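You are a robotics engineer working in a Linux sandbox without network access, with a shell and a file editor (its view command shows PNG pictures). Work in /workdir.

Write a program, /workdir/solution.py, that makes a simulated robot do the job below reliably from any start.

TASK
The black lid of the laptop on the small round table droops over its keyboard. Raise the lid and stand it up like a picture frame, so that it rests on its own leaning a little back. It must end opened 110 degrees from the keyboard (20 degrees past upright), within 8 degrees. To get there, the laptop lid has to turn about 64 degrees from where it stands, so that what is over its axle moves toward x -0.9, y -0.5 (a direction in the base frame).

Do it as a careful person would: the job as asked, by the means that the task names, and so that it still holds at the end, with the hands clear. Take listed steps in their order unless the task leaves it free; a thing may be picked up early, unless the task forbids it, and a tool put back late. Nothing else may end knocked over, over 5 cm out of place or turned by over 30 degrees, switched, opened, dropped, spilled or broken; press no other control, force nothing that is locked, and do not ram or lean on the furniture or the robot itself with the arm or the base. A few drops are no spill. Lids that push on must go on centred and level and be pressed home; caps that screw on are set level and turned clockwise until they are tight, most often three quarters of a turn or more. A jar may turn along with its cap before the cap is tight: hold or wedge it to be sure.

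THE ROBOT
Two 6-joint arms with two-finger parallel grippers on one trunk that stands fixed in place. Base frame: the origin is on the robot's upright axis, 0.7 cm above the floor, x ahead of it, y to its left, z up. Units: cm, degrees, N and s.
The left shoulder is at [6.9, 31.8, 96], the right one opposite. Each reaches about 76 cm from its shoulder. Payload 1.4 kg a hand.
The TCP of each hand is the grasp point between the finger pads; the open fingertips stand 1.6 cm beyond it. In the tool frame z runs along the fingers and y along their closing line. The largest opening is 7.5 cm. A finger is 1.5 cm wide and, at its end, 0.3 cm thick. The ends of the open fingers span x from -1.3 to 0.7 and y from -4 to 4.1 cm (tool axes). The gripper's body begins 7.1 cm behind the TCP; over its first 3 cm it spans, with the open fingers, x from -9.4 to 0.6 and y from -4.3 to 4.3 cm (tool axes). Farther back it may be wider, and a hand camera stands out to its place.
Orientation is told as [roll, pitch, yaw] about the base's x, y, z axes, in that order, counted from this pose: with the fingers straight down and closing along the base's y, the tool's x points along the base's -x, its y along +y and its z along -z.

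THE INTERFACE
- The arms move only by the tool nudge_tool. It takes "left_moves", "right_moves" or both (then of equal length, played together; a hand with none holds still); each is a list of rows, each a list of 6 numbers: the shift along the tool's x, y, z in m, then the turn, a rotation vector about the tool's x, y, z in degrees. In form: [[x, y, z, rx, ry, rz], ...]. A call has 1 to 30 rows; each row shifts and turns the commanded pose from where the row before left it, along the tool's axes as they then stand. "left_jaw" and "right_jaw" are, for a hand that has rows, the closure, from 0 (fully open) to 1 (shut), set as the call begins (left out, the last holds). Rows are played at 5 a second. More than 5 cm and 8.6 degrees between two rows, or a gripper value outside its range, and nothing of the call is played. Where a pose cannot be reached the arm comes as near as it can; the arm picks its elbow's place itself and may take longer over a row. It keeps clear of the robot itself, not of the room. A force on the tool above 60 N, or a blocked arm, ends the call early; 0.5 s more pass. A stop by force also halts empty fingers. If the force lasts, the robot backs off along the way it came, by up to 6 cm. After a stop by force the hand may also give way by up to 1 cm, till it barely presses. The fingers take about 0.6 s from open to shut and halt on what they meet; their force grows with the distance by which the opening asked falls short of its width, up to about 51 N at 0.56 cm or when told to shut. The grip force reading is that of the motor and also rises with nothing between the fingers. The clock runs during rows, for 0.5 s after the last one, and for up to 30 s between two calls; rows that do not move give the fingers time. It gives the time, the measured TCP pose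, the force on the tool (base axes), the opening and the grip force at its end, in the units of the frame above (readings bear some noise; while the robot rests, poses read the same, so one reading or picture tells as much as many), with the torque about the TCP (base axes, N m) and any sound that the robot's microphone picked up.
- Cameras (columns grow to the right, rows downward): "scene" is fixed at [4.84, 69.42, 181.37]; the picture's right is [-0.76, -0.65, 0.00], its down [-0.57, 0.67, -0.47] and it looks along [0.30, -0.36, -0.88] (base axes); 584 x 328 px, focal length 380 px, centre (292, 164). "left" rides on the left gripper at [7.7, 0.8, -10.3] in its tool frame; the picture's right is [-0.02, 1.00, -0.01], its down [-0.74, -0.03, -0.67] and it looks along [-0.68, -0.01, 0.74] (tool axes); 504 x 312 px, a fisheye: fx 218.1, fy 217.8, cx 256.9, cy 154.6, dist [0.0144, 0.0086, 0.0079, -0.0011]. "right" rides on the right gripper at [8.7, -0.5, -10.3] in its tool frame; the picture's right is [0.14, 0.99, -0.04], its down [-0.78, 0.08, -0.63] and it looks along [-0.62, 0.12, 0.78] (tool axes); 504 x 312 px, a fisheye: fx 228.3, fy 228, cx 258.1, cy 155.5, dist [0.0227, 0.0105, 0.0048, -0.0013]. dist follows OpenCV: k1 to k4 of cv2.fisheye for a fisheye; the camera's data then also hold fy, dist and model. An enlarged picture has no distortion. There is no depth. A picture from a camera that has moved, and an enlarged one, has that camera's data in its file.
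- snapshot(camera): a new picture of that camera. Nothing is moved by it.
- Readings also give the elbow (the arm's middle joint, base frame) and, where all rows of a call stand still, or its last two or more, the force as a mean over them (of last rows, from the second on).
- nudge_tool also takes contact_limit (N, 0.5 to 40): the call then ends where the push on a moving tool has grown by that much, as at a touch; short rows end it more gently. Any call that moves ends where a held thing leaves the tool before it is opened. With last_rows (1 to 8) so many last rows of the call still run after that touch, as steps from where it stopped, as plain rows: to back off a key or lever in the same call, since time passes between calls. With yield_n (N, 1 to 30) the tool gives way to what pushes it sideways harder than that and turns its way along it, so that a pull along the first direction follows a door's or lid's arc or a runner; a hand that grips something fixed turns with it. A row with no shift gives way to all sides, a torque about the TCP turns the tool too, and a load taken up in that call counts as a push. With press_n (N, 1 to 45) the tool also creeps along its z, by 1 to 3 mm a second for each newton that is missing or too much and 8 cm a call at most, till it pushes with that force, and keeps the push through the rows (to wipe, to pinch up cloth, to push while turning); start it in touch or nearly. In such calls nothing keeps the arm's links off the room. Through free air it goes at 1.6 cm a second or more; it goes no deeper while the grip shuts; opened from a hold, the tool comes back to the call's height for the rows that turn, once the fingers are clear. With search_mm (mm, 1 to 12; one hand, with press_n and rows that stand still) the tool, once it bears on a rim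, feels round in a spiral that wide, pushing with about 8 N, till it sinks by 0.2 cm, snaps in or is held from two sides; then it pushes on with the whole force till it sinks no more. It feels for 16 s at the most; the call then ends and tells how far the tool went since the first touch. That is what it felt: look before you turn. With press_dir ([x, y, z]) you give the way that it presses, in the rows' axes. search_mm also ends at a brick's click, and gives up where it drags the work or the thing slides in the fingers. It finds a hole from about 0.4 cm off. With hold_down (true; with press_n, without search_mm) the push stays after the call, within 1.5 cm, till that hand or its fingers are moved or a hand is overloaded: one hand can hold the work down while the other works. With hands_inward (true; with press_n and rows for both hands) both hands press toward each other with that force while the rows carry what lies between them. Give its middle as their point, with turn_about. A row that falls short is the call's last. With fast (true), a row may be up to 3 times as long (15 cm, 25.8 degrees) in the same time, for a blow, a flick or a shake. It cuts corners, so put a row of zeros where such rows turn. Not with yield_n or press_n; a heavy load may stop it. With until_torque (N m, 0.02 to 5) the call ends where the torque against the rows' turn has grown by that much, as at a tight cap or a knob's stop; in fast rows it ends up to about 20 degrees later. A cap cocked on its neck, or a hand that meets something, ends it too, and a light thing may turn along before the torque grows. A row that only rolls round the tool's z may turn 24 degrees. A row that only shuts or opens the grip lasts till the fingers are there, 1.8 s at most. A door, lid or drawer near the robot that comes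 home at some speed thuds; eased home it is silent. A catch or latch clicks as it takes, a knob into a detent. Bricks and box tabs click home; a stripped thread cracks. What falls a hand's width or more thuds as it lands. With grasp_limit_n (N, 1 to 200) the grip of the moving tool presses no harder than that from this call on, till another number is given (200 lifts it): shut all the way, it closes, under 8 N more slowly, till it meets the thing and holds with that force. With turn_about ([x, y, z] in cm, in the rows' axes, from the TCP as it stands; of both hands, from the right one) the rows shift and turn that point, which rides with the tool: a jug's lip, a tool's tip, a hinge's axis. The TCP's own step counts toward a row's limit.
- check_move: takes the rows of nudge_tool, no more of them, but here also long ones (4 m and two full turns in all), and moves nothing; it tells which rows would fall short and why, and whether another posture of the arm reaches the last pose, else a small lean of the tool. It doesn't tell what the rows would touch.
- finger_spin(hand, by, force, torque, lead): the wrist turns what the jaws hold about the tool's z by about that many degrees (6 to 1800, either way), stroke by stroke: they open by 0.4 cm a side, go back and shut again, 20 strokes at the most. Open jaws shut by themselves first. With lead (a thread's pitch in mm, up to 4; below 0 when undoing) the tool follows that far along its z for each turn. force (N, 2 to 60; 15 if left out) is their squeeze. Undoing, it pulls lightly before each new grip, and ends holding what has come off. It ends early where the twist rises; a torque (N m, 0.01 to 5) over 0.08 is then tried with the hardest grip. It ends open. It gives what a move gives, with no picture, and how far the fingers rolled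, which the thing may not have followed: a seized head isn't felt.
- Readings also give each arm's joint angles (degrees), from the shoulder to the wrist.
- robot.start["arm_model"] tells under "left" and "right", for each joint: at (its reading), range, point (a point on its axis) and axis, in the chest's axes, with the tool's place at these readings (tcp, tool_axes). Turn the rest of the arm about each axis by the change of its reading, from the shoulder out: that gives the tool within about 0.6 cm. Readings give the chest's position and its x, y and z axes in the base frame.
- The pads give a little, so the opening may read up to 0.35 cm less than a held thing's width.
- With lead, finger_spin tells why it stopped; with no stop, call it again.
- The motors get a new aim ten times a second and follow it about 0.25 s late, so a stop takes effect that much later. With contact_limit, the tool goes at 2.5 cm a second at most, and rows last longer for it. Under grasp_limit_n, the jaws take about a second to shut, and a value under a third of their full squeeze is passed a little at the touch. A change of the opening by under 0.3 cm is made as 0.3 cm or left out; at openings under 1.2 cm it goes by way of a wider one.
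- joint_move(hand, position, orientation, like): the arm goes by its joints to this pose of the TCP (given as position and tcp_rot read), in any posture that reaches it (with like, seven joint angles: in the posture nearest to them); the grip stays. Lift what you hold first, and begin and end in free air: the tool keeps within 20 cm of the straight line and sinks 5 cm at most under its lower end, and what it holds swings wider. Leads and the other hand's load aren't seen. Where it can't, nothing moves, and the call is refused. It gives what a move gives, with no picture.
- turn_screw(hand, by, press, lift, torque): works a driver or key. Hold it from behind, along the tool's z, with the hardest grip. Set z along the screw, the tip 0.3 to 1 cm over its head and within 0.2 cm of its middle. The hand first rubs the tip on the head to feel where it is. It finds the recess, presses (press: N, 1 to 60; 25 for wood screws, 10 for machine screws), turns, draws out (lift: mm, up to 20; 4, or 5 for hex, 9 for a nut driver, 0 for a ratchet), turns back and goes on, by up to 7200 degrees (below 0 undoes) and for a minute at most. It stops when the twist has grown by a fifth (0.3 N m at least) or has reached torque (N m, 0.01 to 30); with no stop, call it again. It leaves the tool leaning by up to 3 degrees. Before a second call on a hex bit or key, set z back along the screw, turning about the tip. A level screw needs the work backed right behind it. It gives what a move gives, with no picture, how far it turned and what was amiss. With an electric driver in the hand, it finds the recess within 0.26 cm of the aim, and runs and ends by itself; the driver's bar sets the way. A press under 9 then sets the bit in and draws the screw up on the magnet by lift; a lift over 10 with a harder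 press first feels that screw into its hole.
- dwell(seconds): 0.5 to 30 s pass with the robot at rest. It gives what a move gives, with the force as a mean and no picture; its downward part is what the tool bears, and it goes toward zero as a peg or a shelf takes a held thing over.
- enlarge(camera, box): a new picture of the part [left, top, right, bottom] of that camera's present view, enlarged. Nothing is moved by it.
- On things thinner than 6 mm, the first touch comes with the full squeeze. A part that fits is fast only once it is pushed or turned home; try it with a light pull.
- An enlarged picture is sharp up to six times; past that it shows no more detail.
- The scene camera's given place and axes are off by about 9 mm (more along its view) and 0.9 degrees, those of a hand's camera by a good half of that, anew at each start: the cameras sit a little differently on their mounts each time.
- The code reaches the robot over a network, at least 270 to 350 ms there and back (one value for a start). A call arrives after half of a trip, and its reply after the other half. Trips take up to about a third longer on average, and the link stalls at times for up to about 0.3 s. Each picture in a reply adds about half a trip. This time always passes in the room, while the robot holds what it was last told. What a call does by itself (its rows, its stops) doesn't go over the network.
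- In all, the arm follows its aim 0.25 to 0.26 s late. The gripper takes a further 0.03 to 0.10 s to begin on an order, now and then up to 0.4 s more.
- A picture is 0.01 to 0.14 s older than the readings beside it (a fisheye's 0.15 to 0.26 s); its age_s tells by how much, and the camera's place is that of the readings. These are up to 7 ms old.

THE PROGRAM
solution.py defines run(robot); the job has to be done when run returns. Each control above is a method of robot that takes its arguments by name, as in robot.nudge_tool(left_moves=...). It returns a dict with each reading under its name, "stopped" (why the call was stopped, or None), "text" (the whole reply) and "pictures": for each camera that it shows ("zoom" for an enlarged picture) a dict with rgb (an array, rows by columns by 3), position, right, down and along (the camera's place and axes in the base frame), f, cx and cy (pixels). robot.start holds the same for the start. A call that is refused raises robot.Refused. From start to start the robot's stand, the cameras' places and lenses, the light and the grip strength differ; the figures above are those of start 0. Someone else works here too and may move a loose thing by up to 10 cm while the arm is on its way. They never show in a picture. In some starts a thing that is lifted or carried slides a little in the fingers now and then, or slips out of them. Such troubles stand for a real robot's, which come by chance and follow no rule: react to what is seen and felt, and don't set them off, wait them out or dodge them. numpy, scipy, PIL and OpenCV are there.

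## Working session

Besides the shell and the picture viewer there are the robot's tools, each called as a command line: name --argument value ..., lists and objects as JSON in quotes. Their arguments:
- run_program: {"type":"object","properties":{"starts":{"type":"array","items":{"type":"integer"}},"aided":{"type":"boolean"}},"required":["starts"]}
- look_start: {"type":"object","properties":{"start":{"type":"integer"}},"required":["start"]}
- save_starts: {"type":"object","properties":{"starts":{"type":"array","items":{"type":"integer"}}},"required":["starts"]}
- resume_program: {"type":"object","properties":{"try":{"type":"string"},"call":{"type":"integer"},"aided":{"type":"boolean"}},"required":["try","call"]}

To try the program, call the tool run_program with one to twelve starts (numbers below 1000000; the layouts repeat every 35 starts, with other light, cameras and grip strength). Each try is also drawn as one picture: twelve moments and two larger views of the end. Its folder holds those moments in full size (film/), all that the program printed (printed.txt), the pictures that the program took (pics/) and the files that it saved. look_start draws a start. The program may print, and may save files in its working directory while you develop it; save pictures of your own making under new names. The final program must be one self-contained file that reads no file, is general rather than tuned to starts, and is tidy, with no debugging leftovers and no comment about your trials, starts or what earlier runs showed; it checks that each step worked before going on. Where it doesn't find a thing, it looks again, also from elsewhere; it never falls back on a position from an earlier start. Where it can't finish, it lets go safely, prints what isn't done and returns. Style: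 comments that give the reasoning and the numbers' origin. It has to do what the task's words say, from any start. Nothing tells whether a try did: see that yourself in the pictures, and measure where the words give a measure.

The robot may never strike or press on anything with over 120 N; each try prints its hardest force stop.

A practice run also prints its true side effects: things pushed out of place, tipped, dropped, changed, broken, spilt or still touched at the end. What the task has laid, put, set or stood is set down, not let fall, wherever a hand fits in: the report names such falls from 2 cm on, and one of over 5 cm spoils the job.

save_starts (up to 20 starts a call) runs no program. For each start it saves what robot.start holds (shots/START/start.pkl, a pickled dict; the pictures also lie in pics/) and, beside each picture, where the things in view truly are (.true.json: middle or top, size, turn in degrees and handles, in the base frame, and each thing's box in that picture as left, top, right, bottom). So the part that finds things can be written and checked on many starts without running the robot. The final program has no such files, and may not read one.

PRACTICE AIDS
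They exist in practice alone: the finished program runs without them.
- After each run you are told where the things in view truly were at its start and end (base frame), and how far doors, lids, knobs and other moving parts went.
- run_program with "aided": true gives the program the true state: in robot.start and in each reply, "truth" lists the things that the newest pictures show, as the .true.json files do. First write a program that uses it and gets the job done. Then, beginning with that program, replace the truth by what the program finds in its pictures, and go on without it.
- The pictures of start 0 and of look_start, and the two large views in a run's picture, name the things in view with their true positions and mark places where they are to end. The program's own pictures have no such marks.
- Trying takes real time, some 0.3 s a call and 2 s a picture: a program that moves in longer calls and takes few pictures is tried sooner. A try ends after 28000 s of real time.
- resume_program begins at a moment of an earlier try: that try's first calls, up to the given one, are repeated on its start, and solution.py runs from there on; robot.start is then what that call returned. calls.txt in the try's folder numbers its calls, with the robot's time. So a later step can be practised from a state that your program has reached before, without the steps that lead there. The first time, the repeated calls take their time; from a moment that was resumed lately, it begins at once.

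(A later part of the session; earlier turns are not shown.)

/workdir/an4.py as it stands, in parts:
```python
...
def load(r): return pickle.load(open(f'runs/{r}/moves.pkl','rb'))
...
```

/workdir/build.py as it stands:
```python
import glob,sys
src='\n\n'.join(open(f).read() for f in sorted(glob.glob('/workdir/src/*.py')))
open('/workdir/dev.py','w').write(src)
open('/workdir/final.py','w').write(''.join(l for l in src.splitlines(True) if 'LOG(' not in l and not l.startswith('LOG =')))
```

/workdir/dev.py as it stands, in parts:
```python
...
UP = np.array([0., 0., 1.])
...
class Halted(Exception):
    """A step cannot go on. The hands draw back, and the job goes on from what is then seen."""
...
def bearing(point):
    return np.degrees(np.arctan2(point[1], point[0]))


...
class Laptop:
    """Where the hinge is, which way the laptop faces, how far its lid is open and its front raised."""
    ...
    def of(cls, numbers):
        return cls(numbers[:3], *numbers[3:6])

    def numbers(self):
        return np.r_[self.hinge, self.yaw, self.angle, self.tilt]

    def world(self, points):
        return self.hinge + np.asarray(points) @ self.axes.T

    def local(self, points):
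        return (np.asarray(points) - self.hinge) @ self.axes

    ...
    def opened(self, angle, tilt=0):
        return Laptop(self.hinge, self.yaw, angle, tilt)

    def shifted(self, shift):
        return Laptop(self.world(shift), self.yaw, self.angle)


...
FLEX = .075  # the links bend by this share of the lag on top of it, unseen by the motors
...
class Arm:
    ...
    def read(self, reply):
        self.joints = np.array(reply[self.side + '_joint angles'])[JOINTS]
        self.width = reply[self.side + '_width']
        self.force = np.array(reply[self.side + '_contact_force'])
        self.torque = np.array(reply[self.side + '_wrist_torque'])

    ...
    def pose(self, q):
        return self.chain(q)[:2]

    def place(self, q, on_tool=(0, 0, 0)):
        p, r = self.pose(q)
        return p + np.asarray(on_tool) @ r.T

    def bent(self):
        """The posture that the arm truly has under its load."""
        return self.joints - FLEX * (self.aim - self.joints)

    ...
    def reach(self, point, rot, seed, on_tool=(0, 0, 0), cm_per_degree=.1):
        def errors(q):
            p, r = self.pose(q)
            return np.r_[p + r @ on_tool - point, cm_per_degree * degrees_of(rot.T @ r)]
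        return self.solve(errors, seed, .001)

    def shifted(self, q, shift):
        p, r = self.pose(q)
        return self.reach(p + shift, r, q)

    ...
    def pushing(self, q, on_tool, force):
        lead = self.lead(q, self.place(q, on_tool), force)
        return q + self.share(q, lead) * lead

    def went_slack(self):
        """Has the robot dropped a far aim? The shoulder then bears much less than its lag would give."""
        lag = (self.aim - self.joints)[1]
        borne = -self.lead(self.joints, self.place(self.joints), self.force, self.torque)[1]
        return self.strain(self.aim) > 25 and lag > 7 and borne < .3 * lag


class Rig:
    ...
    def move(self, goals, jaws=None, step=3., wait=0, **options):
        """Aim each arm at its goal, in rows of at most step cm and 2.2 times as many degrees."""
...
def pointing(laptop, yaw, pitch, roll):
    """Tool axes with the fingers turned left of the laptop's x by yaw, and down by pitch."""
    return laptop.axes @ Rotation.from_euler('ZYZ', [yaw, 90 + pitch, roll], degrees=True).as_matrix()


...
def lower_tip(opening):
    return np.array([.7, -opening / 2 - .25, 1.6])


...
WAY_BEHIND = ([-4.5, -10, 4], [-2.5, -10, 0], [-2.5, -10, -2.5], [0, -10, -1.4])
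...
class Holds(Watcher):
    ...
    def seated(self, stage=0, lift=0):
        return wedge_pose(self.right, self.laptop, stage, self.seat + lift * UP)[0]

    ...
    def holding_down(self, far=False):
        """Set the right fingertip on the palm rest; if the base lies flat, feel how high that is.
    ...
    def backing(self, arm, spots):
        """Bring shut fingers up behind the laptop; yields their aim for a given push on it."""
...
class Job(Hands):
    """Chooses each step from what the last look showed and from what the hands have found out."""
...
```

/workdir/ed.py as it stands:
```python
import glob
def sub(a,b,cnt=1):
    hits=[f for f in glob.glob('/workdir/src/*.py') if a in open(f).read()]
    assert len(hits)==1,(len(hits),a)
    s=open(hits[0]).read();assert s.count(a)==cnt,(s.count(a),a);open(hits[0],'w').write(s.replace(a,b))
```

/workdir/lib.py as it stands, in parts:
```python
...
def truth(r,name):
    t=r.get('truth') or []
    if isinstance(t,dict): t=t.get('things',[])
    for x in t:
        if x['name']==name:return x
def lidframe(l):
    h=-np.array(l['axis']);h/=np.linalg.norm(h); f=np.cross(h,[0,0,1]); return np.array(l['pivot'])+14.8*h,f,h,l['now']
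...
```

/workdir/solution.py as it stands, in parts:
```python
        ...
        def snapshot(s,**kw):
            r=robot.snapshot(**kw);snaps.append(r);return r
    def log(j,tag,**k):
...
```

```bash
cd /workdir && cat an5.py; python an5.py runs/042_start57 72 77 | cut -c1-260
```

```text
from an4 import *
def track(r,a,b,every=1):
    st,M=load(r);A={s:dev.Arm(st,s) for s in('left','right')};lines=open(f'runs/{r}/log.txt').read().split('\n')
    D=pickle.load(open(f'runs/{r}/data.pkl','rb'));L=dev.Laptop.of(D[1]['true'])
    for i,m in enumerate(M[:-1]):
        if not a<=m['line']<b or i%every or not m['calls']:continue
        rep=m['calls'][-1][1];l,rt=A['left'],A['right'];l.read(rep);rt.read(rep)
        p=L.local(l.place(l.joints,[0,l.width/2,1.6]));R=L.axes.T@l.pose(l.joints)[1]
        if p[2]>30:continue
        print(i,'Ltip',S(p),'z',S(R[:,2]*10),'y',S(R[:,1]*10),'F',S(-l.force@L.axes),'|R',S(L.local(rt.place(rt.joints,[0,0,1.6]))),'F',S(-rt.force@L.axes),'|',' '.join(x.split(' w')[0] for x in lines[m['line']:M[i+1]['line']])[:50])
if __name__=='__main__': track(sys.argv[1],*map(int,sys.argv[2:]))Traceback (most recent call last):
  File "/workdir/an5.py", line 11, in <module>
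    if __name__=='__main__': track(sys.argv[1],*map(int,sys.argv[2:]))
                             ~~~~~^^^^^^^^^^^^^^^^^^^^^^^^^^^^^^^^^^^^
  File "/workdir/an5.py", line 3, in track
    st,M=load(r);A={s:dev.Arm(st,s) for s in('left','right')};lines=open(f'runs/{r}/log.txt').read().split('\n')
         ~~~~^^^
  File "/workdir/an4.py", line 4, in load
    def load(r): return pickle.load(open(f'runs/{r}/moves.pkl','rb'))
                                    ~~~~^^^^^^^^^^^^^^^^^^^^^^^^^^^^
FileNotFoundError: [Errno 2] No such file or directory: 'runs/runs/042_start57/moves.pkl'
```

```bash
cd /workdir && cat > an8.py <<'E'
import pickle,sys,numpy as np,dev
np.set_printoptions(suppress=True,linewidth=200)
S=lambda v:' '.join('%.0f'%x for x in v)
r,a,b=sys.argv[1],int(sys.argv[2]),int(sys.argv[3])
st,M=pickle.load(open(f'runs/{r}/moves.pkl','rb'))
for i,m in enumerate(M):
    if not a<=m['line']<b or not m['calls']:continue
    kw,rep=m['calls'][-1]
    print(i,m['line'],'t%.0f'%rep['time'],{k:(round(v,2)) for k,v in kw.items() if 'moves' not in k},'n',len(kw.get('left_moves') or kw['right_moves']),*[f"{s[0]} aim {S(q)} j {S(np.array(rep[s+'_joint angles'])[dev.JOINTS])} w{rep[s+'_width']}" for s,q in m['goals'].items()],(rep['stopped'] or '')[:60])
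E
python an8.py 042_start57 72 77
```

```text
144 72 t310 {'grasp_limit_n': 45.55, 'left_jaw': 1.0} n 3 l aim 65 49 55 62 100 -45 j 62 46 53 57 97 -44 w1.45 r aim -10 70 95 -5 58 11 j -9 62 92 -7 33 19 w0.0 
145 73 t312 {'grasp_limit_n': 54.37, 'left_jaw': 1.0} n 3 l aim 67 47 58 59 105 -42 j 64 44 56 58 100 -40 w0.59 r aim -10 70 95 -3 58 10 j -9 62 92 -7 33 19 w0.0 
146 74 t314 {'grasp_limit_n': 60.33, 'left_jaw': 1.0} n 4 l aim 70 46 60 58 113 -37 j 68 44 58 57 105 -36 w0.61 r aim -10 71 95 -2 58 10 j -9 62 92 -7 32 19 w0.0 
147 75 t316 {'grasp_limit_n': 8} n 5 l aim 67 44 57 57 105 -36 j 67 45 57 58 106 -36 w0.65 stopped in row 5 (left hand): the held thing left the tool; 
148 75 t319 {'right_jaw': 1.0} n 10 r aim -9 59 92 -6 33 18 j -13 58 92 -70 11 75 w0.0 
149 75 t321 {'right_jaw': 1.0} n 2 r aim -13 57 91 2 31 12 j -17 60 91 -76 7 81 w0.0 
150 75 t322 {'right_jaw': 1.0} n 8 r aim -28 51 80 46 26 -19 j -22 65 85 -78 3 94 w0.0 
151 75 t323 {'right_jaw': 1.0} n 8 r aim -9 19 84 58 64 -30 j -22 64 86 -78 3 88 w0.0 
152 75 t324 {'right_jaw': 1.0} n 8 r aim 10 -13 89 69 101 -41 j -22 60 88 -72 3 78 w0.0 
153 75 t327 {'left_jaw': 1.0} n 6 l aim 65 25 65 59 120 -47 j 65 29 68 61 110 -45 w2.21 
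154 75 t330 {'left_jaw': 1.0} n 6 l aim 63 6 72 60 134 -57 j 64 10 71 59 131 -55 w0.0 stopped in row 5 (left hand): the held thing left the tool; 
155 75 t331 {'right_jaw': 1.0} n 1 r aim 10 -13 89 69 101 -41 j -21 59 89 -64 4 70 w0.0 
156 75 t332 {'right_jaw': 1.0} n 1 r aim 10 -13 89 69 101 -41 j -21 59 89 -64 4 70 w0.0 
157 75 t333 {'left_jaw': 1.0} n 1 l aim 63 8 72 59 133 -56 j 63 8 72 59 132 -56 w0.0 
158 75 t334 {'left_jaw': 1.0} n 1 l aim 63 6 72 60 134 -57 j 63 7 72 60 133 -57 w0.0 
159 76 t345 {'left_jaw': 0.0} n 16 l aim 37 3 81 53 91 21 j 37 4 80 54 92 21 w7.5 
160 76 t350 {'left_jaw': 0.0} n 21 l aim 9 8 111 70 42 87 j 9 8 110 70 43 86 w7.5 
```

```bash
cd /workdir && grep -n -v "^drag\|^guide" runs/042_start45/log.txt | cut -c1-130 | head -100; python an8.py 042_start51 0 1000 | grep -B3 -A3 "held thing"
```

```text
1:sight 51(0 0)0 err [ 0.1 -0.5 -0.   0.   0.  -0. ] shares [0.7  0.78 0.73]
2:sight 51(0 0)0 err [ 0.  -0.5 -0.2  0.1  0.2  0. ] shares [0.79 0.74 0.88]
3:sight 51(0 0)0 err [ 0.  -0.5 -0.2  0.1  0.1  0. ] shares [0.8  0.87]
4:seated f 140 h -114 z -2 w0.0 0.0 F [-3.  4. -4.] [-3. -0. 14.]
5:wedge s 240 heave 0 sh 100 lag -2 f 3 h -2 z 6 w0.0 0.0 F [-6.  2. 11.] [ 1. -1. 11.]
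6:wedge s 260 heave 0 sh 100 lag -1 f 3 h -0 z 4 w0.0 0.0 F [-6.  0. 10.] [ 4.  1. 12.]
7:wedge s 280 heave 0 sh 100 lag -3 f -2 h 4 z 4 w0.0 0.0 F [-7.  1.  9.] [-2. -1. 13.]
8:wedge s 300 heave 0 sh 100 lag -3 f 1 h 2 z 6 w0.0 0.0 F [-6.  1.  9.] [ 2. -0. 12.]
9:wedge s 320 heave 0 sh 100 lag 0 f 5 h -0 z 5 w0.0 0.8 F [-7.  0.  8.] [ 3.  1. 11.]
10:wedge s 340 heave 0 sh 100 lag 4 f 11 h -5 z 5 w0.0 1.5 F [-7.  2.  9.] [ 1.  0. 12.]
11:wedge s 360 heave 1 sh 100 lag 7 f 15 h -8 z 6 w0.0 2.3 F [-9.  2.  9.] [ 2.  0. 11.]
12:wedge s 380 heave 3 sh 100 lag 10 f 20 h -13 z 6 w0.0 3.2 F [-7. -0.  9.] [ 6. -1. 11.]
13:wedge s 380 heave 6 sh 100 lag 12 f 21 h -16 z 5 w0.0 3.2 F [-9.  1.  8.] [13. -1. 10.]
14:wedge s 380 heave 9 sh 100 lag 10 f 19 h -14 z 5 w0.0 3.2 F [-12.   2.   9.] [ 8. -5. 10.]
15:wedge s 380 heave 12 sh 100 lag 9 f 15 h -13 z 4 w0.0 3.2 F [-12.   0.   6.] [ 9. -5. 12.]
16:wedge s 380 heave 15 sh 100 lag 6 f 7 h -8 z 3 w0.0 3.2 F [-16.   1.   7.] [ 9. -8. 12.]
17:wedge s 400 heave 17 sh 100 lag -1 f -4 h 0 z 6 w0.0 3.9 F [-19.   3.   8.] [14. -7. 13.]
18:wedge s 420 heave 16 sh 100 lag -4 f -9 h 4 z 8 w0.0 4.7 F [-19.   4.   9.] [14. -7. 14.]
19:wedge s 440 heave 15 sh 100 lag -5 f -10 h 6 z 9 w0.0 5.3 F [-17.   2.   9.] [ 9. -8. 15.]
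20:wedge s 460 heave 14 sh 100 lag 1 f -6 h 2 z 9 w0.0 5.9 F [-17.   4.   8.] [ 7. -6. 15.]
21:wedge s 480 heave 14 sh 100 lag 5 f -0 h -2 z 9 w0.0 6.6 F [-16.   5.  10.] [16. -4. 14.]
22:wedge s 500 heave 15 sh 98 lag 7 f 5 h -4 z 13 w0.0 7.3 F [-17.   2.   8.] [11. -5. 18.]
23:sight 59(1 0)-3 err [-0.1 -0.4 -0.2  0.5  0.1 -0. ] shares [0.72 0.71 0.82]
24:sight 59(1 0)-3 err [-0.  -0.3 -0.2  0.5 -0.1  0. ] shares [0.72 0.82]
25:seated f 141 h -112 z -0 w0.0 0.0 F [ 0.  0. -2.] [-1. -1. 12.]
26:straddled skew 70 est 60 r 250 w7.5 0.0 F [-4.  4.  4.] [-3. -1. 11.]
36:off  w7.5 0.0 F [ 4. -4.  1.] [ 5. -0. 12.]
37:sight 58(-8 0)2 err [-0.1 -0.5 -0.2  0.2  0.1  0. ] shares [0.58 0.72 0.85]
38:sight 58(-8 0)2 err [ 0.1 -0.5 -0.2  0.1  0.4  0. ] shares [0.6  0.86]
39:seated f 142 h -115 z -3 w0.0 0.0 F [ 4. -2.  4.] [-6. -2. 14.]
40:straddled skew 53 est 57 r 232 w7.5 0.0 F [3. 2. 2.] [-5. -2. 13.]
46:off  w7.5 0.0 F [ 8. -5.  2.] [ 4.  1. 11.]
47:sight 58(-12 -1)2 err [-0.1 -0.6 -0.2  0.5  0.2  0. ] shares [0.6  0.73 0.84]
48:sight 58(-12 -1)2 err [-0.  -0.6 -0.2  0.3  0.1  0. ] shares [0.6  0.85]
49:seated f 167 h -116 z -3 w0.0 0.0 F [ 3. -2.  4.] [-5. -1. 14.]
50:straddled skew 47 est 55 r 222 w7.5 0.0 F [ 7. -1.  0.] [-4. -2. 28.]
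51:pull s 46 T 5 N 30 est 56 a -1 r 223 f 164 h -117 w7.5 0.0 F [ 8. -5. -0.] [-4.  0. 30.]
52:pull s 45 T 9 N 30 est 56 a -1 r 221 f 164 h -116 w7.5 0.0 F [ 4.  2. -1.] [-4. -2. 29.]
53:pull s 46 T 11 N 30 est 56 a -1 r 221 f 163 h -116 w6.8 0.0 F [ 2.  4. -3.] [-4.  0. 29.]
54:pull s 47 T 12 N 30 est 59 a -1 r 221 f 164 h -115 w6.1 0.0 F [7. 1. 1.] [-6. -1. 30.]
55:pull s 46 T 13 N 30 est 61 a -1 r 220 f 163 h -114 w5.4 0.0 F [10.  1.  3.] [-8.  0. 30.]
56:pull s 44 T 17 N 30 est 62 a -1 r 219 f 163 h -114 w5.6 0.0 F [2. 6. 4.] [-6. -1. 31.]
57:pull s 43 T 22 N 30 est 62 a -2 r 219 f 163 h -114 w5.6 0.0 F [11. -1.  6.] [-7. -1. 31.]
58:pull s 43 T 26 N 30 est 63 a -1 r 217 f 164 h -114 w5.6 0.0 F [12. -1.  6.] [-4. -1. 30.]
59:pull s 43 T 30 N 30 est 64 a 1 r 216 f 169 h -114 w5.5 0.0 F [12. -0.  6.] [-6.  2. 28.]
60:pull s 43 T 32 N 30 est 65 a 1 r 214 f 172 h -114 w5.5 0.0 F [10.  1.  5.] [-8. -1. 28.]
61:pull s 42 T 34 N 30 est 67 a 0 r 213 f 174 h -115 w5.3 0.0 F [8. 5. 2.] [-4. -1. 28.]
62:off  w7.5 0.0 F [ 7. -7.  4.] [-4.  0. 28.]
63:sight 60(-14 0)4 err [-0.  -0.6 -0.2 -0.2  0.1 -0. ] shares [0.59 0.76 0.86]
64:sight 60(-14 0)4 err [ 0.2 -0.6 -0.2 -0.3  0.5 -0. ] shares [0.51 0.77]
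65:straddled skew 41 est 60 r 204 w7.5 0.0 F [ 5. -2.  1.] [ 2. -0.  2.]
66:rear s 43 est 68 r 199 w3.9 0.0 F [-7.  6.  4.] [2. 1. 0.]
67:rear s 40 est 70 r 199 w3.5 0.0 F [-6.  5.  4.] [2. 0. 0.]
68:rear s 37 est 72 r 198 w3.2 0.0 F [-5.  5.  3.] [3. 1. 1.]
69:rear s 35 est 75 r 197 w3.0 0.0 F [ 3. -1.  4.] [2. 0. 2.]
70:rear s 32 est 77 r 195 w2.7 0.0 F [-2.  2.  3.] [3. 1. 1.]
71:sight 60(-16 -1)0 err [-0.6 -0.8 -0.1  0.6 -0.7 10.1] shares [0.48 0.64]
72:seen est 70 r 204 w2.7 0.0 F [-0.  1.  3.] [ 2.  1. -1.]
73:rear s 30 est 74 r 200 w2.5 0.0 F [ 9. -7.  4.] [ 3. -0.  1.]
74:rear s 28 est 76 r 199 w2.3 0.0 F [ 1. -1.  0.] [ 3. -1.  2.]
75:rear s 25 est 78 r 199 w2.1 0.0 F [ 6. -4.  2.] [ 2. -0.  2.]
76:rear s 23 est 80 r 210 w2.8 0.0 F [ 9. -9.  8.] [2. 0. 2.]
77:rear s 21 est 81 r 210 w2.8 0.0 F [ 2. -0.  6.] [3. 1. 2.]
78:sight 60(-22 0)-3 err [ 0.7  0.3 -0.2  0.   4.4  3.1] shares [0.35 0.53]
79:seen est 69 r 223 w2.8 0.0 F [2. 1. 7.] [ 2. -0.  2.]
80:rear s 27 est 71 r 219 w2.5 0.0 F [ 4. -5.  6.] [2. 0. 3.]
81:rear s 25 est 72 r 219 w2.5 0.0 F [-0.  2.  3.] [ 3. -0.  2.]
82:rear s 23 est 74 r 220 w2.3 0.0 F [ 4. -4.  6.] [3. 0. 2.]
83:rear s 20 est 76 r 220 w2.2 0.0 F [ 5. -3.  6.] [2. 0. 3.]
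84:rear s 18 est 79 r 220 w2.1 0.0 F [2. 0. 3.] [ 2. -0.  2.]
85:sight 60(-23 -1)-6 err [-0.3 -0.8 -0.1  0.4 -1.4 10.4] shares [0.57 0.5 ]
86:seen est 73 r 227 w2.0 0.0 F [ 4. -4.  6.] [ 2. -1.  2.]
87:rear s 22 est 71 r 225 w2.4 0.0 F [ 2. -2.  3.] [2. 1. 1.]
88:rear s 25 est 71 r 225 w2.3 0.0 F [-3.  4.  2.] [ 2. -0.  1.]
89:rear s 28 est 71 r 226 w2.3 0.0 F [-5.  4.  2.] [ 2. -0.  2.]
90:rear s 31 est 68 r 224 w2.6 0.0 F [-5.  3.  2.] [1. 0. 1.]
91:rear s 34 est 67 r 225 w2.5 0.0 F [-8.  5.  3.] [2. 0. 2.]
92:rear s 36 est 64 r 224 w2.9 0.0 F [-5.  4.  3.] [2. 1. 2.]
93:off  w7.5 0.0 F [ 0. -1. -0.] [2. 1. 2.]
94:sight 60(-24 -1)-10 err [-0.  -0.9 -0.2  0.4 -0.2 -0. ] shares [0.56 0.83 0.77]
95:sight 60(-24 -1)-10 err [ 0.4 -0.8 -0.2  0.2  0.3 -0. ] shares [0.45 0.85]
96:straddled skew 35 est 60 r 194 w7.5 0.0 F [ 7. -5.  0.] [1. 1. 1.]
97:rear s 35 est 65 r 209 w3.0 0.0 F [ 5. -7.  7.] [2. 2. 2.]
98:rear s 32 est 71 r 188 w2.7 0.0 F [ 3. -2.  7.] [2. 2. 2.]
99:rear s 30 est 73 r 188 w2.6 0.0 F [-6.  6.  0.] [1. 2. 2.]
100:rear s 28 est 75 r 189 w2.4 0.0 F [ 9. -7.  5.] [2. 2. 1.]
101:rear s 25 est 77 r 190 w2.3 0.0 F [ 6. -4.  4.] [2. 1. 2.]
102:sight 60(-27 0)-13 err [-0.3 -0.8 -0.2  0.3 -2.1  3.2] shares [0.6  0.46]
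103:seen est 64 r 206 w2.3 0.0 F [ 5. -4.  3.] [-3. -1. -5.]
104:rear s 27 est 68 r 206 w2.2 0.0 F [ 5. -6.  3.] [-1. -0. -3.]
105:rear s 24 est 69 r 205 w2.1 0.0 F [ 5. -4.  2.] [-1. -1. -3.]
106:rear s 22 est 72 r 205 w1.9 0.0 F [ 6. -6.  1.] [ 0. -1. -2.]
107:rear s 20 est 74 r 204 w1.7 0.0 F [ 3. -2.  0.] [ 0. -1. -2.]
108:rear s 18 est 76 r 204 w1.6 0.0 F [ 5. -4. -0.] [ 0. -0. -2.]
109:sight 60(-28 -1)-15 err [-0.2 -0.8 -0.1  0.5 -1.9 14.1] shares [0.61 0.52]
110:seen est 76 r 205 w1.5 0.0 F [ 4. -4. -0.] [2. 1. 2.]
111:rear s 17 est 77 r 205 w1.5 0.0 F [ 5. -5.  0.] [2. 1. 2.]
112:rear s 14 est 79 r 205 w1.3 0.0 F [ 5. -4. -2.] [3. 0. 2.]
113:rear s 12 est 81 r 205 w1.1 0.0 F [ 4. -4. -1.] [2. 1. 3.]
114:rear s 10 est 84 r 205 w1.0 0.0 F [ 3. -4. -2.] [1. 1. 3.]
156 64 t368 {} n 5 l aim 40 71 25 50 66 -53 j 39 68 27 44 68 -53 w7.49 
157 65 t370 {'grasp_limit_n': 200, 'left_jaw': 0.0} n 3 l aim 40 69 25 54 67 -52 j 39 68 26 45 69 -53 w7.49 r aim -2 100 36 36 58 6 j -2 89 31 30 33 13 w0.0 
158 66 t371 {'grasp_limit_n': 200, 'left_jaw': 0.0} n 3 l aim 41 69 25 58 68 -51 j 40 68 26 46 70 -52 w7.49 r aim -2 100 35 35 58 6 j -2 90 29 32 33 13 w0.0 
159 67 t373 {'grasp_limit_n': 200, 'left_jaw': 0.1} n 3 l aim 43 70 26 60 69 -51 j 40 67 26 46 71 -52 w6.54 r aim -2 100 35 33 58 6 j -2 88 31 30 28 15 w0.0 stopped in row 3 (left hand): the held thing left the tool; 
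160 67 t374 {'grasp_limit_n': 8} n 1 l aim 40 67 26 46 71 -52 j 40 68 25 46 71 -52 w6.86 
161 67 t376 {'grasp_limit_n': 200, 'left_jaw': 0.0} n 6 l aim 38 68 24 46 71 -53 j 38 67 24 46 70 -53 w7.49 
162 67 t378 {} n 5 l aim 36 56 29 56 69 -55 j 36 57 27 57 69 -55 w7.49 
```

View /workdir/runs/042_start45/film.png

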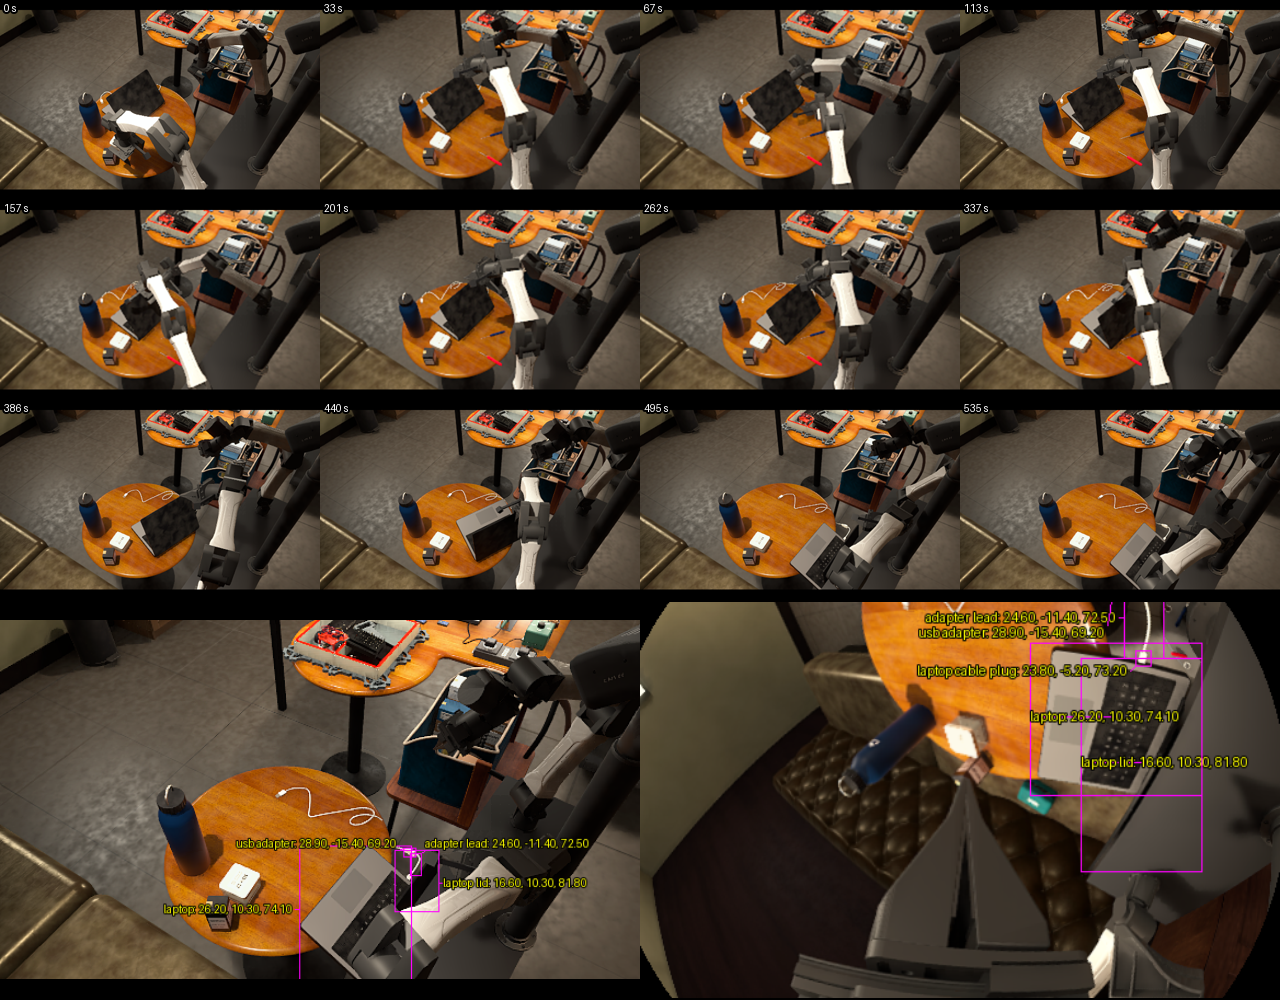

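```bash
cd /workdir && cat rp.py; cat lib.py | head -60; sed -n 1,6p runs/042_start45/calls.txt; grep -n snapshot runs/042_start45/calls.txt | cut -c1-60 | sed -n 14,34p
```

```text
import sys; sys.path.insert(0,'/workdir')
import pickle, numpy as np, dev
from lib import truth, lidframe
RUN,A,B='039_start68',55,75
def run(robot):
    st,M=pickle.load(open(f'/workdir/runs/{RUN}/moves.pkl','rb'));O,f,h,th=lidframe(truth(robot.start,'laptop lid'));L=dev.Laptop(O,dev.bearing(f),th)
    for i,m in enumerate(M[:B]):
        for kw,_ in m['calls']: r=robot.nudge_tool(**kw)
        if i>=A and (i%2 or i>68):
            t=truth(robot.snapshot(camera='scene'),'laptop lid');O,f,h,th=lidframe(t);top=L.local(t['handles'][0]);o=L.local(O)
            print(i,'th',th,'hinge',o.round(1),'yaw %.0f roll %.1f'%(dev.bearing(-np.array(t['axis']))-90-L.yaw,np.degrees(t['axis'][2])),'top',top.round(1))
import numpy as np,pickle
from scipy.spatial.transform import Rotation as Rot
from scipy.optimize import least_squares
np.set_printoptions(precision=2,suppress=True,linewidth=200)
J=[0,1,3,4,5,6]
R0=np.diag([-1.,1,-1])
def rot(axis,a):
    x,y,z=axis; K=np.array([[0,-z,y],[z,0,-x],[-y,x,0]])
    return np.eye(3)+np.sin(a)*K+(1-np.cos(a))*K@K
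def rpy2R(a): return Rot.from_euler('xyz',a,degrees=True).as_matrix()@R0
def rv(R): return np.degrees(Rot.from_matrix(R).as_rotvec())
class Arm:
    def __init__(s,robot,side):
        start=robot.start; s.robot=robot; s.side=side
        m=start['arm_model'][side]; c=np.array(start['chest position']); A=np.array(start['chest axes']).T
        s.at=np.array(m['at'])[J]; s.rng=np.array(m['range'])[J]
        s.pt=np.array(m['point'])[J]@A.T+c; s.ax=np.array(m['axis'])[J]@A.T
        s.ax/=np.linalg.norm(s.ax,axis=1)[:,None]
        s.tcp=A@np.array(m['tcp'])+c; s.R=Rot.from_matrix(A@np.array(m['tool_axes']).T).as_matrix()
        s.q=s.at.copy(); s.cp,s.cR=s.fk(s.q)[:2]; s.last=start
    def fk(s,q):
        R=np.eye(3);t=np.zeros(3);P=[];X=[]
        for i in range(6):
            P.append(R@s.pt[i]+t);X.append(R@s.ax[i])
            r=rot(s.ax[i],np.radians(q[i]-s.at[i]))
            t=t+R@(s.pt[i]-r@s.pt[i]);R=R@r
        return R@s.tcp+t,R@s.R,np.array(P),np.array(X)
    def ik(s,p,R,q0,wr=0.3):
        def f(q):
            a,B=s.fk(q)[:2]; return np.r_[a-p,wr*rv(R.T@B),0.001*(q-q0)]
        lo=s.rng[:,0]+3;hi=s.rng[:,1]-3; lo[2]=22
        r=least_squares(f,np.clip(q0,lo+.1,hi-.1),bounds=(lo,hi)); return r.x,np.linalg.norm(r.fun[:3]),np.linalg.norm(r.fun[3:6])/wr
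    def rows(s,qs,ds=3.,da=6.):
        rows=[];q=s.q;p,R=s.cp,s.cR
        for q1 in qs:
            n=1
            while True:
                ps=[s.fk(q+(q1-q)*k/n)[:2] for k in range(n+1)]
                if all(np.linalg.norm(a[0]-b[0])<=ds and np.linalg.norm(rv(a[1].T@b[1]))<=da for a,b in zip(ps,ps[1:])):break
                n+=1
            for p1,R1 in ps[1:]:
                rows.append([*(R.T@(p1-p)/100),*rv(R.T@R1)]);p,R=p1,R1
            q=q1
        s.q=q;s.cp,s.cR=p,R
        return [[float(v) for v in r] for r in rows]
    def go(s,qs,jaw=None,ds=3.,da=6.,**kw):
        rows=s.rows(qs,ds,da)
        for i in range(0,len(rows),30):
            a={s.side+'_moves':rows[i:i+30],**kw}
            if jaw is not None:a[s.side+'_jaw']=jaw
            r=s.last=s.robot.nudge_tool(**a)
            if r['stopped']: print('STOPPED',r['stopped']);break
        s.report();return r
    def report(s):
        r=s.last;p=np.array(r[s.side+'_position']);R=rpy2R(r[s.side+'_tcp_rot']);q=np.array(r[s.side+'_joint angles'])[J]
        a,B=s.fk(q)[:2]
        print(f"t={r['time']:.1f} p",p,'dp',p-s.cp,'dR',rv(R@s.cR.T),'dq',q-s.q,'F',r[s.side+'_contact_force'],'w',r[s.side+'_width'],'fkerr',round(np.linalg.norm(a-p),2),round(np.linalg.norm(rv(B.T@R)),2))
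def truth(r,name):
    t=r.get('truth') or []
    if isinstance(t,dict): t=t.get('things',[])
1 2.6 s nudge_tool
2 5.2 s nudge_tool
3 7.7 s nudge_tool
4 10.7 s nudge_tool
5 11.0 s snapshot
6 11.6 s snapshot
97:97 178.3 s snapshot
98:98 178.9 s snapshot
99:99 179.4 s snapshot
102:102 190.2 s snapshot
103:103 190.7 s snapshot
129:129 236.8 s snapshot
130:130 237.3 s snapshot
131:131 237.9 s snapshot
134:134 248.6 s snapshot
135:135 249.2 s snapshot
168:168 310.2 s snapshot
169:169 310.7 s snapshot
170:170 311.3 s snapshot
173:173 320.4 s snapshot
174:174 321.0 s snapshot
185:185 338.9 s snapshot
186:186 339.5 s snapshot
194:194 352.0 s snapshot
195:195 352.6 s snapshot
203:203 364.7 s snapshot
204:204 365.2 s snapshot
```

```bash
cd /workdir && cat bench.py try2.py; wc sim.py
```

```text
from try2 import *
import collections
def case(i):
    g=np.random.default_rng(i);B=i%3==0
    n=int(g.choice([0,7,9,19] if B else [1,4,5,8,10,11,12,17,18,23,24,33,34]));O,f,h,th=lidframe(things(n)['laptop lid'])
    d=g.uniform(16,20) if B else 11*(i%3==1);O=O-d*f-.15*d*h;th=th if B else g.uniform(55,64) if d else g.uniform(65,70)
    m=.15*4.2**g.uniform()
    return dict(n=n,seed=i,at=(O[0],O[1],dev.bearing(f),th),tau=g.uniform(2,4.1 if B else 4.8) if d else g.uniform(1,3),pad=g.uniform(.35,.9),mut=m,mu=min(.5,m*g.uniform(.8,1.2)),fr=g.uniform(.8,1.8))
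def b(a):
    P,i=a;dev.P.clear();dev.P.update(P);k=case(i);s=Sim(**k);e=np.random.default_rng(i).normal(size=5)
    dev.find_table=lambda p:np.r_[s.O[:2],74];j=dev.Job(s)
    j.laptop=dev.Laptop(s.O+e[:3]*[.5,.5,.4],k['at'][2]+e[3],k['at'][3]+e[4]);j.home=j.laptop.shifted([11,0,0]);j.busy=True
    def sight(j,arms,anew=False):
        b=s.d.body('base');R=b.xmat.reshape(3,3);x=e+np.random.default_rng(i+5).normal(size=5)*[.7,.7,0,.7,.7]
        return dev.Laptop(np.r_[b.xpos[:2]*100,s.O[2]]+x[:3]*[.5,.5,.4],np.degrees(np.arctan2(R[1,0],R[0,0]))+x[3],s.state()[0]+x[4],s.state()[4]+x[0])
    dev.Watcher.sight=sight
    if P.get('v'): dev.LOG=lambda j,tag,**k:print(tag,' '.join('%s %.0f'%x for x in k.items()),'w%.1f|'%(j.left.width),re.sub(r'\S*>table \[.*?\]@\[.*?\]|left|ight|\.(?=[ \]])'+('' if P.get('at') else r'|@\[.*?\]'),'',s.show()).replace('  ',' ').replace('  ',' ').replace('[ ','['))
    if P.get('h'):
        import inspect
        def mv(j,goals,*a,old=dev.Rig.move,**kw):
            s.hits={};q0={x:x.aim for x in goals};old(j,goals,*a,**kw);h={k:round(v) for k,v in s.hits.items() if v>4 and(k[1] not in('lid','base','table') or not k[0][-2:] in('f0','f1','te','or'))}
            if h: print([f.function for f in inspect.stack()[1:3]],h,[(x.side,q0[x].round(),q.round(),x.joints.round(),j.laptop.local(x.place(q0[x])).round(),j.laptop.local(x.place(q)).round()) for x,q in goals.items()][-1])
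        dev.Rig.move=mv
    try:
        j.withdraw();j.unfold() if P.get('book') else j.pull(False)
    except dev.Halted as w: print(i,w) if P.get("book") else 0
    th,x,y,yaw,t=s.state();d=np.hypot(x,y)
    if P.get('book'):
        bad=' '.join(f'{k[0]}>{k[1]}:{v:.0f}'.replace('left','L').replace('right','R') for k,v in sorted(s.hits.items(),key=lambda x:-x[1]) if v>4 and(k[1] not in('lid','base','table') or not k[0][-2:] in('f0','f1','te','or')))[:70]
        if bad or not(102<th<116 and d<5) or s.maxtilt>50: print(i,k['n'],'th0 %.0f t%.1f p%.2f m%.2f'%(k['at'][3],k['tau'],k['pad'],k['mut']),'%.0f(%.0f %.0f)%.0f'%s.state()[:4],'tilt %.0f'%s.maxtilt,bad,flush=True)
    return 'o' if th>95 and d<5 else 's' if d>1.5 else 'p' if th>k['at'][3]+10 else 'x'
if __name__=='__main__':
    I=eval(sys.argv[2]) if len(sys.argv)>2 else range(60)
    with mp.Pool(2) as p:
        for P in eval(sys.argv[1]):
            r=p.map(b,[(P,i) for i in I]);print(P,r.count('o'),' '.join(''.join(x for x,i in zip(r,I) if i%3==k) for k in range(3)),flush=True)
import os;os.environ['OMP_NUM_THREADS']='1';os.environ['OPENBLAS_NUM_THREADS']='1'
import re,sys,io,contextlib,build,dev,multiprocessing as mp
from sim import *
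def one(n,verbose=False,noise=0,P={},**kw):
    dev.P.update(P);kw.setdefault('err',0)
    s=Sim(n,**kw);rng=np.random.default_rng(n+77*kw.get('seed',0));e=rng.normal(size=5)*noise;rec=[];out=sys.stdout
    dev.find_table=lambda p:np.r_[(s.O+s.A@[1,6,0])[:2],74]
    def sight(j,arms,anew=False):
        b=s.d.body('base');R=b.xmat.reshape(3,3);x=e+rng.normal(size=5)*noise*[.5,.5,0,.7,.7]
        return dev.Laptop(np.r_[b.xpos[:2]*100,s.O[2]]+x[:3]*[.5,.5,.4],np.degrees(np.arctan2(R[1,0],R[0,0]))+.6*x[3],s.state()[0]+.6*x[4],s.state()[4]+1.5*noise*rng.normal() if j.laptop.tilt>0 else 0)
    dev.Watcher.sight=sight
    def log(j,tag,**k):
        if verbose and re.match(verbose,tag):print(tag,' '.join('%s %.0f'%x for x in k.items()),'w%.1f|'%(j.left.width),re.sub(r'\S*>table \[.*?\]@\[.*?\]|left|ight|\.(?=[ \]])'+('' if P.get('at') else r'|@\[.*?\]'),'',s.show()).replace('  ',' ').replace('  ',' ').replace('[ ','['),file=out)
    dev.LOG=log
    for nm in('wedge','drag','pull','guide','unfold'):
        def wrap(j,*a,f=getattr(dev.Hands,nm),nm=nm,**k):
            t=nm[0].upper() if nm!='drag' else ('D' if k.get('held') else a[0].side[0].upper())+'%+.0f'%a[2]
            try: return f(j,*a,**k)
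            finally: rec.append(t+' %.0f(%.0f %.0f)%.0f'%s.state()[:4])
        setattr(dev.Hands,nm,wrap)
    buf=io.StringIO()
    with contextlib.redirect_stdout(buf): dev.run(s)
    msg=';'.join(dict.fromkeys(l.replace('A step was halted: ','').split('. The')[0] for l in buf.getvalue().splitlines() if not l.startswith('Done')))
    bad=' '.join(f'{k[0]}>{k[1]}:{v:.0f}'.replace('left','L').replace('right','R') for k,v in sorted(s.hits.items(),key=lambda x:-x[1]) if v>4 and(k[1] not in('lid','base','table') or not k[0][-2:] in('f0','f1','te','or')))[:70]
    th,x,y,yaw,tilt=s.state();ok=abs(th-110)<8 and np.hypot(x,y)<5 and abs(yaw)<30 and tilt<2
    return f"{'ok' if ok else 'FAIL'} {n},{kw.get('seed',0)} "+' '.join('%s%.2g'%(k[0],kw[k]) for k in('tau','pad','mut') if k in kw)+' |'+'|'.join(rec)+f'| tilt {s.maxtilt:.0f} {bad or ""} {msg}'.replace("'","")
def w(a):
    try: return str(a.get('P',''))+one(**a)
    except Exception as e:
        import traceback;return f'{a} EXC {traceback.format_exc()[-600:]}'
def R(n,seed,lo=.45,hi=4.8,**k):
    g=np.random.default_rng(n*100+seed);t=g.uniform(lo,hi);p=g.uniform(.35,.9);m=k.get('mut',.15*4.2**g.uniform());return dict(dict(n=n,seed=seed,err=1,noise=1,tau=t,pad=p,mut=m,mu=min(.5,m*g.uniform(.8,1.2)),fr=g.uniform(.8,1.8)),**k)
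if __name__=='__main__':
    A=eval(sys.argv[1])
    if isinstance(A,dict): print(one(verbose=sys.argv[2],**A))
    else:
        with mp.Pool(2,maxtasksperchild=1) as p:
            for r in p.imap(w,A):
                print(r,flush=True)
                if "EXC" in r: break
  129   631 10380 sim.py
```

```bash
cd /workdir && cp -r src src_v3_unfold && python - <<'E'
from ed import sub
sub('''    def move(self, goals, jaws=None, step=3., wait=0, **options):
        """Aim each arm at its goal, in rows of at most step cm and 2.2 times as many degrees."""
''','''    def move(self, goals, jaws=None, **options):
        """Aim each arm at its goal, and set its jaws to that opening."""
        for _ in range(3):
            aims = {arm: goals.get(arm, arm.aim) for arm in (self.left, self.right)}
            stopped = self.play(goals, jaws or {}, **options)
            if not stopped:
                return
            # The robot also stops when just one finger lifts off a lid that is still between the jaws.
            if 'held thing' not in stopped or all(arm.width < EMPTY for arm in goals):
                break
            goals = aims
        raise Halted(stopped)

    def play(self, goals, jaws, step=3., wait=0, **options):
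        """Go in rows of at most step cm and 2.2 times as many degrees; tells what stopped them, if anything."""
''')
sub("in (jaws or {}).items():","in jaws.items():")
sub('''        if reply['stopped'] or any(arm.went_slack() for arm in goals):
            for arm in goals:  # a stop puts the aim where the hand is
                arm.aim = arm.joints + np.clip(FLEX * (arm.aim - arm.joints), -2, 2)
            raise Halted(reply['stopped'] or 'the arms went slack')
''','''        if reply['stopped'] or any(arm.went_slack() for arm in goals):
            for arm in (self.left, self.right):  # a stop puts both aims where the hands are
                arm.aim = arm.joints + np.clip(FLEX * (arm.aim - arm.joints), -2, 2)
            return reply['stopped'] or 'the arms went slack'
        return None
''')
sub("OPEN = 7.5\n","OPEN, EMPTY = 7.5, .2  # the widest opening, and one that is too narrow to have the lid in it\n")
sub("if left.width < .2:","if left.width < EMPTY:")
sub('''            self.move({arm: q}, step=1, grasp_limit_n=8)  # unload first, so that the hand does not spring
''','''            with suppress(Halted):  # unload first, so that the hand does not spring
                self.move({arm: q}, step=1, grasp_limit_n=8)
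''')
sub('''                        self.move({arm: stop}, {arm: opening})
                return
''','''                        self.move({arm: stop}, {arm: opening})
                if np.abs(arm.joints - goal).max() > 15:  # a free arm comes to rest within about 5 degrees
                    arm.aim = arm.joints
                    raise Halted(f'the {arm.side} arm has not got where it was sent')
                return
''')
E
python build.py
cat > rs.py <<'E'
import sys; sys.path.insert(0,'/workdir')
import pickle, numpy as np, dev
from lib import truth, lidframe
S=lambda v,d=0:' '.join(f'%.{d}f'%x for x in v)
def job(robot,run,k):
    """Job in the state right after sight number k (from 0) of that run"""
    st,M=pickle.load(open(f'/workdir/runs/{run}/moves.pkl','rb'));D=pickle.load(open(f'/workdir/runs/{run}/data.pkl','rb'))
    lines=open(f'/workdir/runs/{run}/log.txt').read().split('\n');ln=[i for i,l in enumerate(lines) if l.startswith('sight')][k]
    class Px:
        start=dict(st,pictures={})
        def __getattr__(s,n): return getattr(robot,n)
    dev.find_table=lambda p:np.r_[50,0,74.];j=dev.Job(Px())
    m=next(m for m in M if m['line']>ln)
    for a in(j.left,j.right): a.aim,a.joints=m['before'][a.side];a.width=0
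    j.laptop=dev.Laptop.of(D[k]['fit'][:len(j.laptop.numbers())]);j.home=dev.Laptop.of(D[k]['home'][:len(j.laptop.numbers())]);j.slips=dict(zip(D[1]['views'],D[1]['slips']))
    j.laptop=j.laptop.opened(j.laptop.angle);j.busy=True
    return j
def true(robot,j):
    for c in('scene','left','right'):
        t=truth(robot.snapshot(camera=c),'laptop lid')
        if t:break
    O,f,h,th=lidframe(t);return dev.Laptop(O,dev.bearing(f),th)
def show(robot,j):
    L=true(robot,j);return '%.1f(%s)%.0f'%(L.angle,S(j.home.local(L.world(dev.CENTRE))-dev.CENTRE,1),L.yaw-j.home.yaw)
def verbose(): dev.LOG=lambda j,tag,**k:tag!='sight' and print(tag,' '.join('%s %.0f'%x for x in k.items()),'w%.1f'%j.left.width)
E
cat > x1.py <<'E'
import sys; sys.path.insert(0,'/workdir')
from rs import *
from dev import *
def run(robot):
    j=job(robot,'042_start45',7);L=j.laptop;R=j.right;print(show(robot,j))
    with j.holding_down(far=True), j.backing(j.left,WAY_BEHIND) as back:
        for name,(yaw,pitch,roll,op) in dict(a=(74,26,68,0),b=(76,36,32,0),c=(85,42,0,0),d=(85,42,-4,0),e=(85,42,4,0),f=(88,60,0,0),g=(88,75,0,0)).items():
            tip=lower_tip(op);spot=j.seat+[1.5,0,0]
            q=R.reach(L.world(spot),pointing(L,yaw,pitch,roll),R.joints,tip,cm_per_degree=.02)
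            j.move({R:R.shifted(q,2*UP),j.left:back(3,4)},step=2)
            j.move({R:R.pushing(q,tip,[0,0,-16.])},step=2,wait=1);p0=L.local(R.place(R.bent(),tip));out=[]
            for f in range(2,17,2):
                j.move({R:R.pushing(q,tip,L.axes@[-f,0,-16.]),j.left:back(max(3,f-3),4)},step=2,wait=1)
                p=L.local(R.place(R.bent(),tip));out.append(p[0]-p0[0])
                if out[-1]<-2:break
            r=L.axes.T@R.pose(R.bent())[1]
            print(name,'pitch %.0f ytilt %.0f'%(-np.degrees(np.arcsin(r[2,2])),np.degrees(np.arcsin(r[2,1]))),'p0',S(p0,1),'slide',S(out,1),'F',S(-R.force@L.axes),show(robot,j))
            j.move({R:R.bent(),j.left:back(3,4)},step=2);j.move({R:R.shifted(q,2*UP)},step=2)
        j.move({R:j.seated(2,1)},step=2);j.move({R:j.seated(0,1)},step=2)
E
cp x1.py solution.py; grep -n sight runs/042_start45/log.txt | head -9 | cut -c1-40
```

```text
1:sight 51(0 0)0 err [ 0.1 -0.5 -0.   0.
2:sight 51(0 0)0 err [ 0.  -0.5 -0.2  0.
3:sight 51(0 0)0 err [ 0.  -0.5 -0.2  0.
23:sight 59(1 0)-3 err [-0.1 -0.4 -0.2  
24:sight 59(1 0)-3 err [-0.  -0.3 -0.2  
37:sight 58(-8 0)2 err [-0.1 -0.5 -0.2  
38:sight 58(-8 0)2 err [ 0.1 -0.5 -0.2  
47:sight 58(-12 -1)2 err [-0.1 -0.6 -0.2
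48:sight 58(-12 -1)2 err [-0.  -0.6 -0.2
```

resume_program --try "042_start45" --call 131 --aided true

```text
start 45: the program ran to its end; ended at 372 s after 82 calls; force stops 0; side effects: laptop was pushed out of place; picture: runs/043_start45/film.png
truly, at the start (base frame, cm): laptop lid middle [63.5, 1.9, 84.4], turned to 51.0 degrees (shut 0.0, open 130.0); parts carton middle [53.9, 34.1, 78.6], turned 126.0 degrees; parts box lid middle [56.4, 24.5, 78.6], turned 101.0 degrees; small parts box middle [56.4, 24.5, 76.3], turned 101.0 degrees; small screwdriver middle [31.6, 15.4, 74.5], turned -86.0 degrees; adapter lead middle [65.2, -19.7, 74.2]; small screwdriver middle [38.2, 3.6, 74.5], turned 146.0 degrees; water bottle middle [72.3, 26.3, 87.5], turned 123.0 degrees; bottle cap middle [72.3, 26.3, 102.3], turned 123.0 degrees; laptop middle [68.3, 1.4, 74.6], turned 174.0 degrees
truly, at the end (base frame, cm): laptop lid middle [51.2, 3.1, 85.0], turned to 56.7 degrees (shut 0.0, open 130.0); small screwdriver middle [38.2, 3.6, 74.5], turned 146.0 degrees; usb adapter middle [59.5, -23.4, 73.4], turned 52.0 degrees; adapter lead middle [54.6, -18.8, 74.8]; laptop cable plug middle [53.4, -12.5, 74.7], turned 176.0 degrees; laptop middle [57.0, 2.8, 74.6], turned 176.0 degrees; small screwdriver middle [31.6, 15.4, 74.5], turned -86.0 degrees; laptop power key middle [49.8, 15.6, 75.5], slid to -0.0 (shut 0.0, open 0.1); usb cable middle [76.6, -10.4, 73.9]; parts box lid middle [56.4, 24.5, 78.6], turned 101.0 degrees; small parts box middle [56.4, 24.5, 76.3], turned 101.0 degrees; parts carton middle [53.9, 34.1, 78.6], turned 126.0 degrees
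truly, parts that move: laptop lid turns from 0 (shut) to 130 (open) degrees: 51 at the start, 50.6 to 58.6 on the way, 56.7 at the end; laptop power key slides from 0 (shut) to 1 (open) mm: -0 at the start, -0 to -0 on the way, -0 at the end
57.6(-12.0 -0.2 0.2)2
a pitch 24 ytilt 64 p0 18.5 -11.6 -0.2 slide -0.1 -0.1 -0.7 -1.9 -3.7 F -9 1 -17 57.3(-11.8 -0.1 0.2)3
b pitch 35 ytilt 32 p0 19.2 -11.4 -0.1 slide -1.4 -3.0 F -3 0 -18 57.2(-11.8 -0.1 0.2)3
c pitch 39 ytilt 9 p0 18.9 -11.4 0.1 slide -1.4 -3.9 F -5 -1 -18 57.0(-11.7 -0.1 0.2)3
d pitch 39 ytilt 6 p0 19.1 -11.1 -0.0 slide -1.4 -4.0 F 4 1 -19 56.9(-11.7 -0.1 0.2)3
e pitch 41 ytilt 6 p0 19.1 -10.9 0.1 slide -2.0 F 5 1 -18 56.8(-11.7 -0.1 0.2)3
f pitch 57 ytilt 3 p0 17.9 -11.5 0.3 slide -0.1 -0.2 -0.1 -0.1 -0.6 -1.3 -2.9 F -4 3 -22 56.6(-11.5 -0.1 0.2)3
g pitch 68 ytilt -7 p0 19.1 -12.7 0.6 slide -0.1 -0.1 -0.2 -0.1 -0.3 -0.7 -1.1 -1.4 F -5 6 -19 56.8(-11.4 0.6 0.2)2
```

```bash
cd /workdir && cat > x1.py <<'E'
import sys; sys.path.insert(0,'/workdir')
from rs import *
from dev import *
def run(robot):
    j=job(robot,'042_start45',7);L=j.laptop;R=j.right;print(show(robot,j))
    with j.holding_down(far=True), j.backing(j.left,WAY_BEHIND) as back:
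        j.move({R:j.seated(2,1)},step=2)
        for yaw,pitch,roll,op in [(88,46,-3,0),(88,52,-3,0),(88,58,0,0),(88,58,20,0),(88,58,45,0),(88,58,-25,0),(88,66,0,0),(88,66,25,0),(88,66,-25,0),(88,58,0,2),(88,46,0,2),(88,58,0,4),(110,58,0,0),(70,58,0,0)]:
            tip=np.array([.7,0,1.6]);spot=j.seat+[1,-.5,0]
            q=R.reach(L.world(spot),pointing(L,yaw,pitch,roll),R.joints,tip,cm_per_degree=.02)
            j.move({R:R.shifted(q,2*UP),j.left:back(3,4)},{R:op},step=2)
            j.move({R:R.pushing(q,tip,L.axes@[-2,0,-20.])},step=2,wait=1);p0=true(robot,j).local(R.place(R.bent(),tip));out=[];f0=L.local(R.place(R.bent(),tip))[0]
            for f in range(4,19,2):
                j.move({R:R.pushing(q,tip,L.axes@[-f,0,-20.]),j.left:back(max(3,f-3),4)},step=2,wait=1)
                p=L.local(R.place(R.bent(),tip));out.append(p[0]-f0)
                if out[-1]<-1.7:break
            r=L.axes.T@R.pose(R.bent())[1];T=true(robot,j)
            print(yaw,pitch,roll,op,'pitch %.0f ytilt %.0f'%(-np.degrees(np.arcsin(r[2,2])),np.degrees(np.arcsin(r[2,1]))),'p0',S(p0,1),'slide',S(out,1),'rel',S(T.local(R.place(R.bent(),tip))-p0,1),T.angle)
            j.move({R:R.bent(),j.left:back(3,4)},step=2);j.move({R:R.shifted(q,2*UP)},step=2)
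        j.move({R:j.seated(2,1)},step=2);j.move({R:j.seated(0,1)},step=2)
E
cp x1.py solution.py
```

```text
(no output)
```

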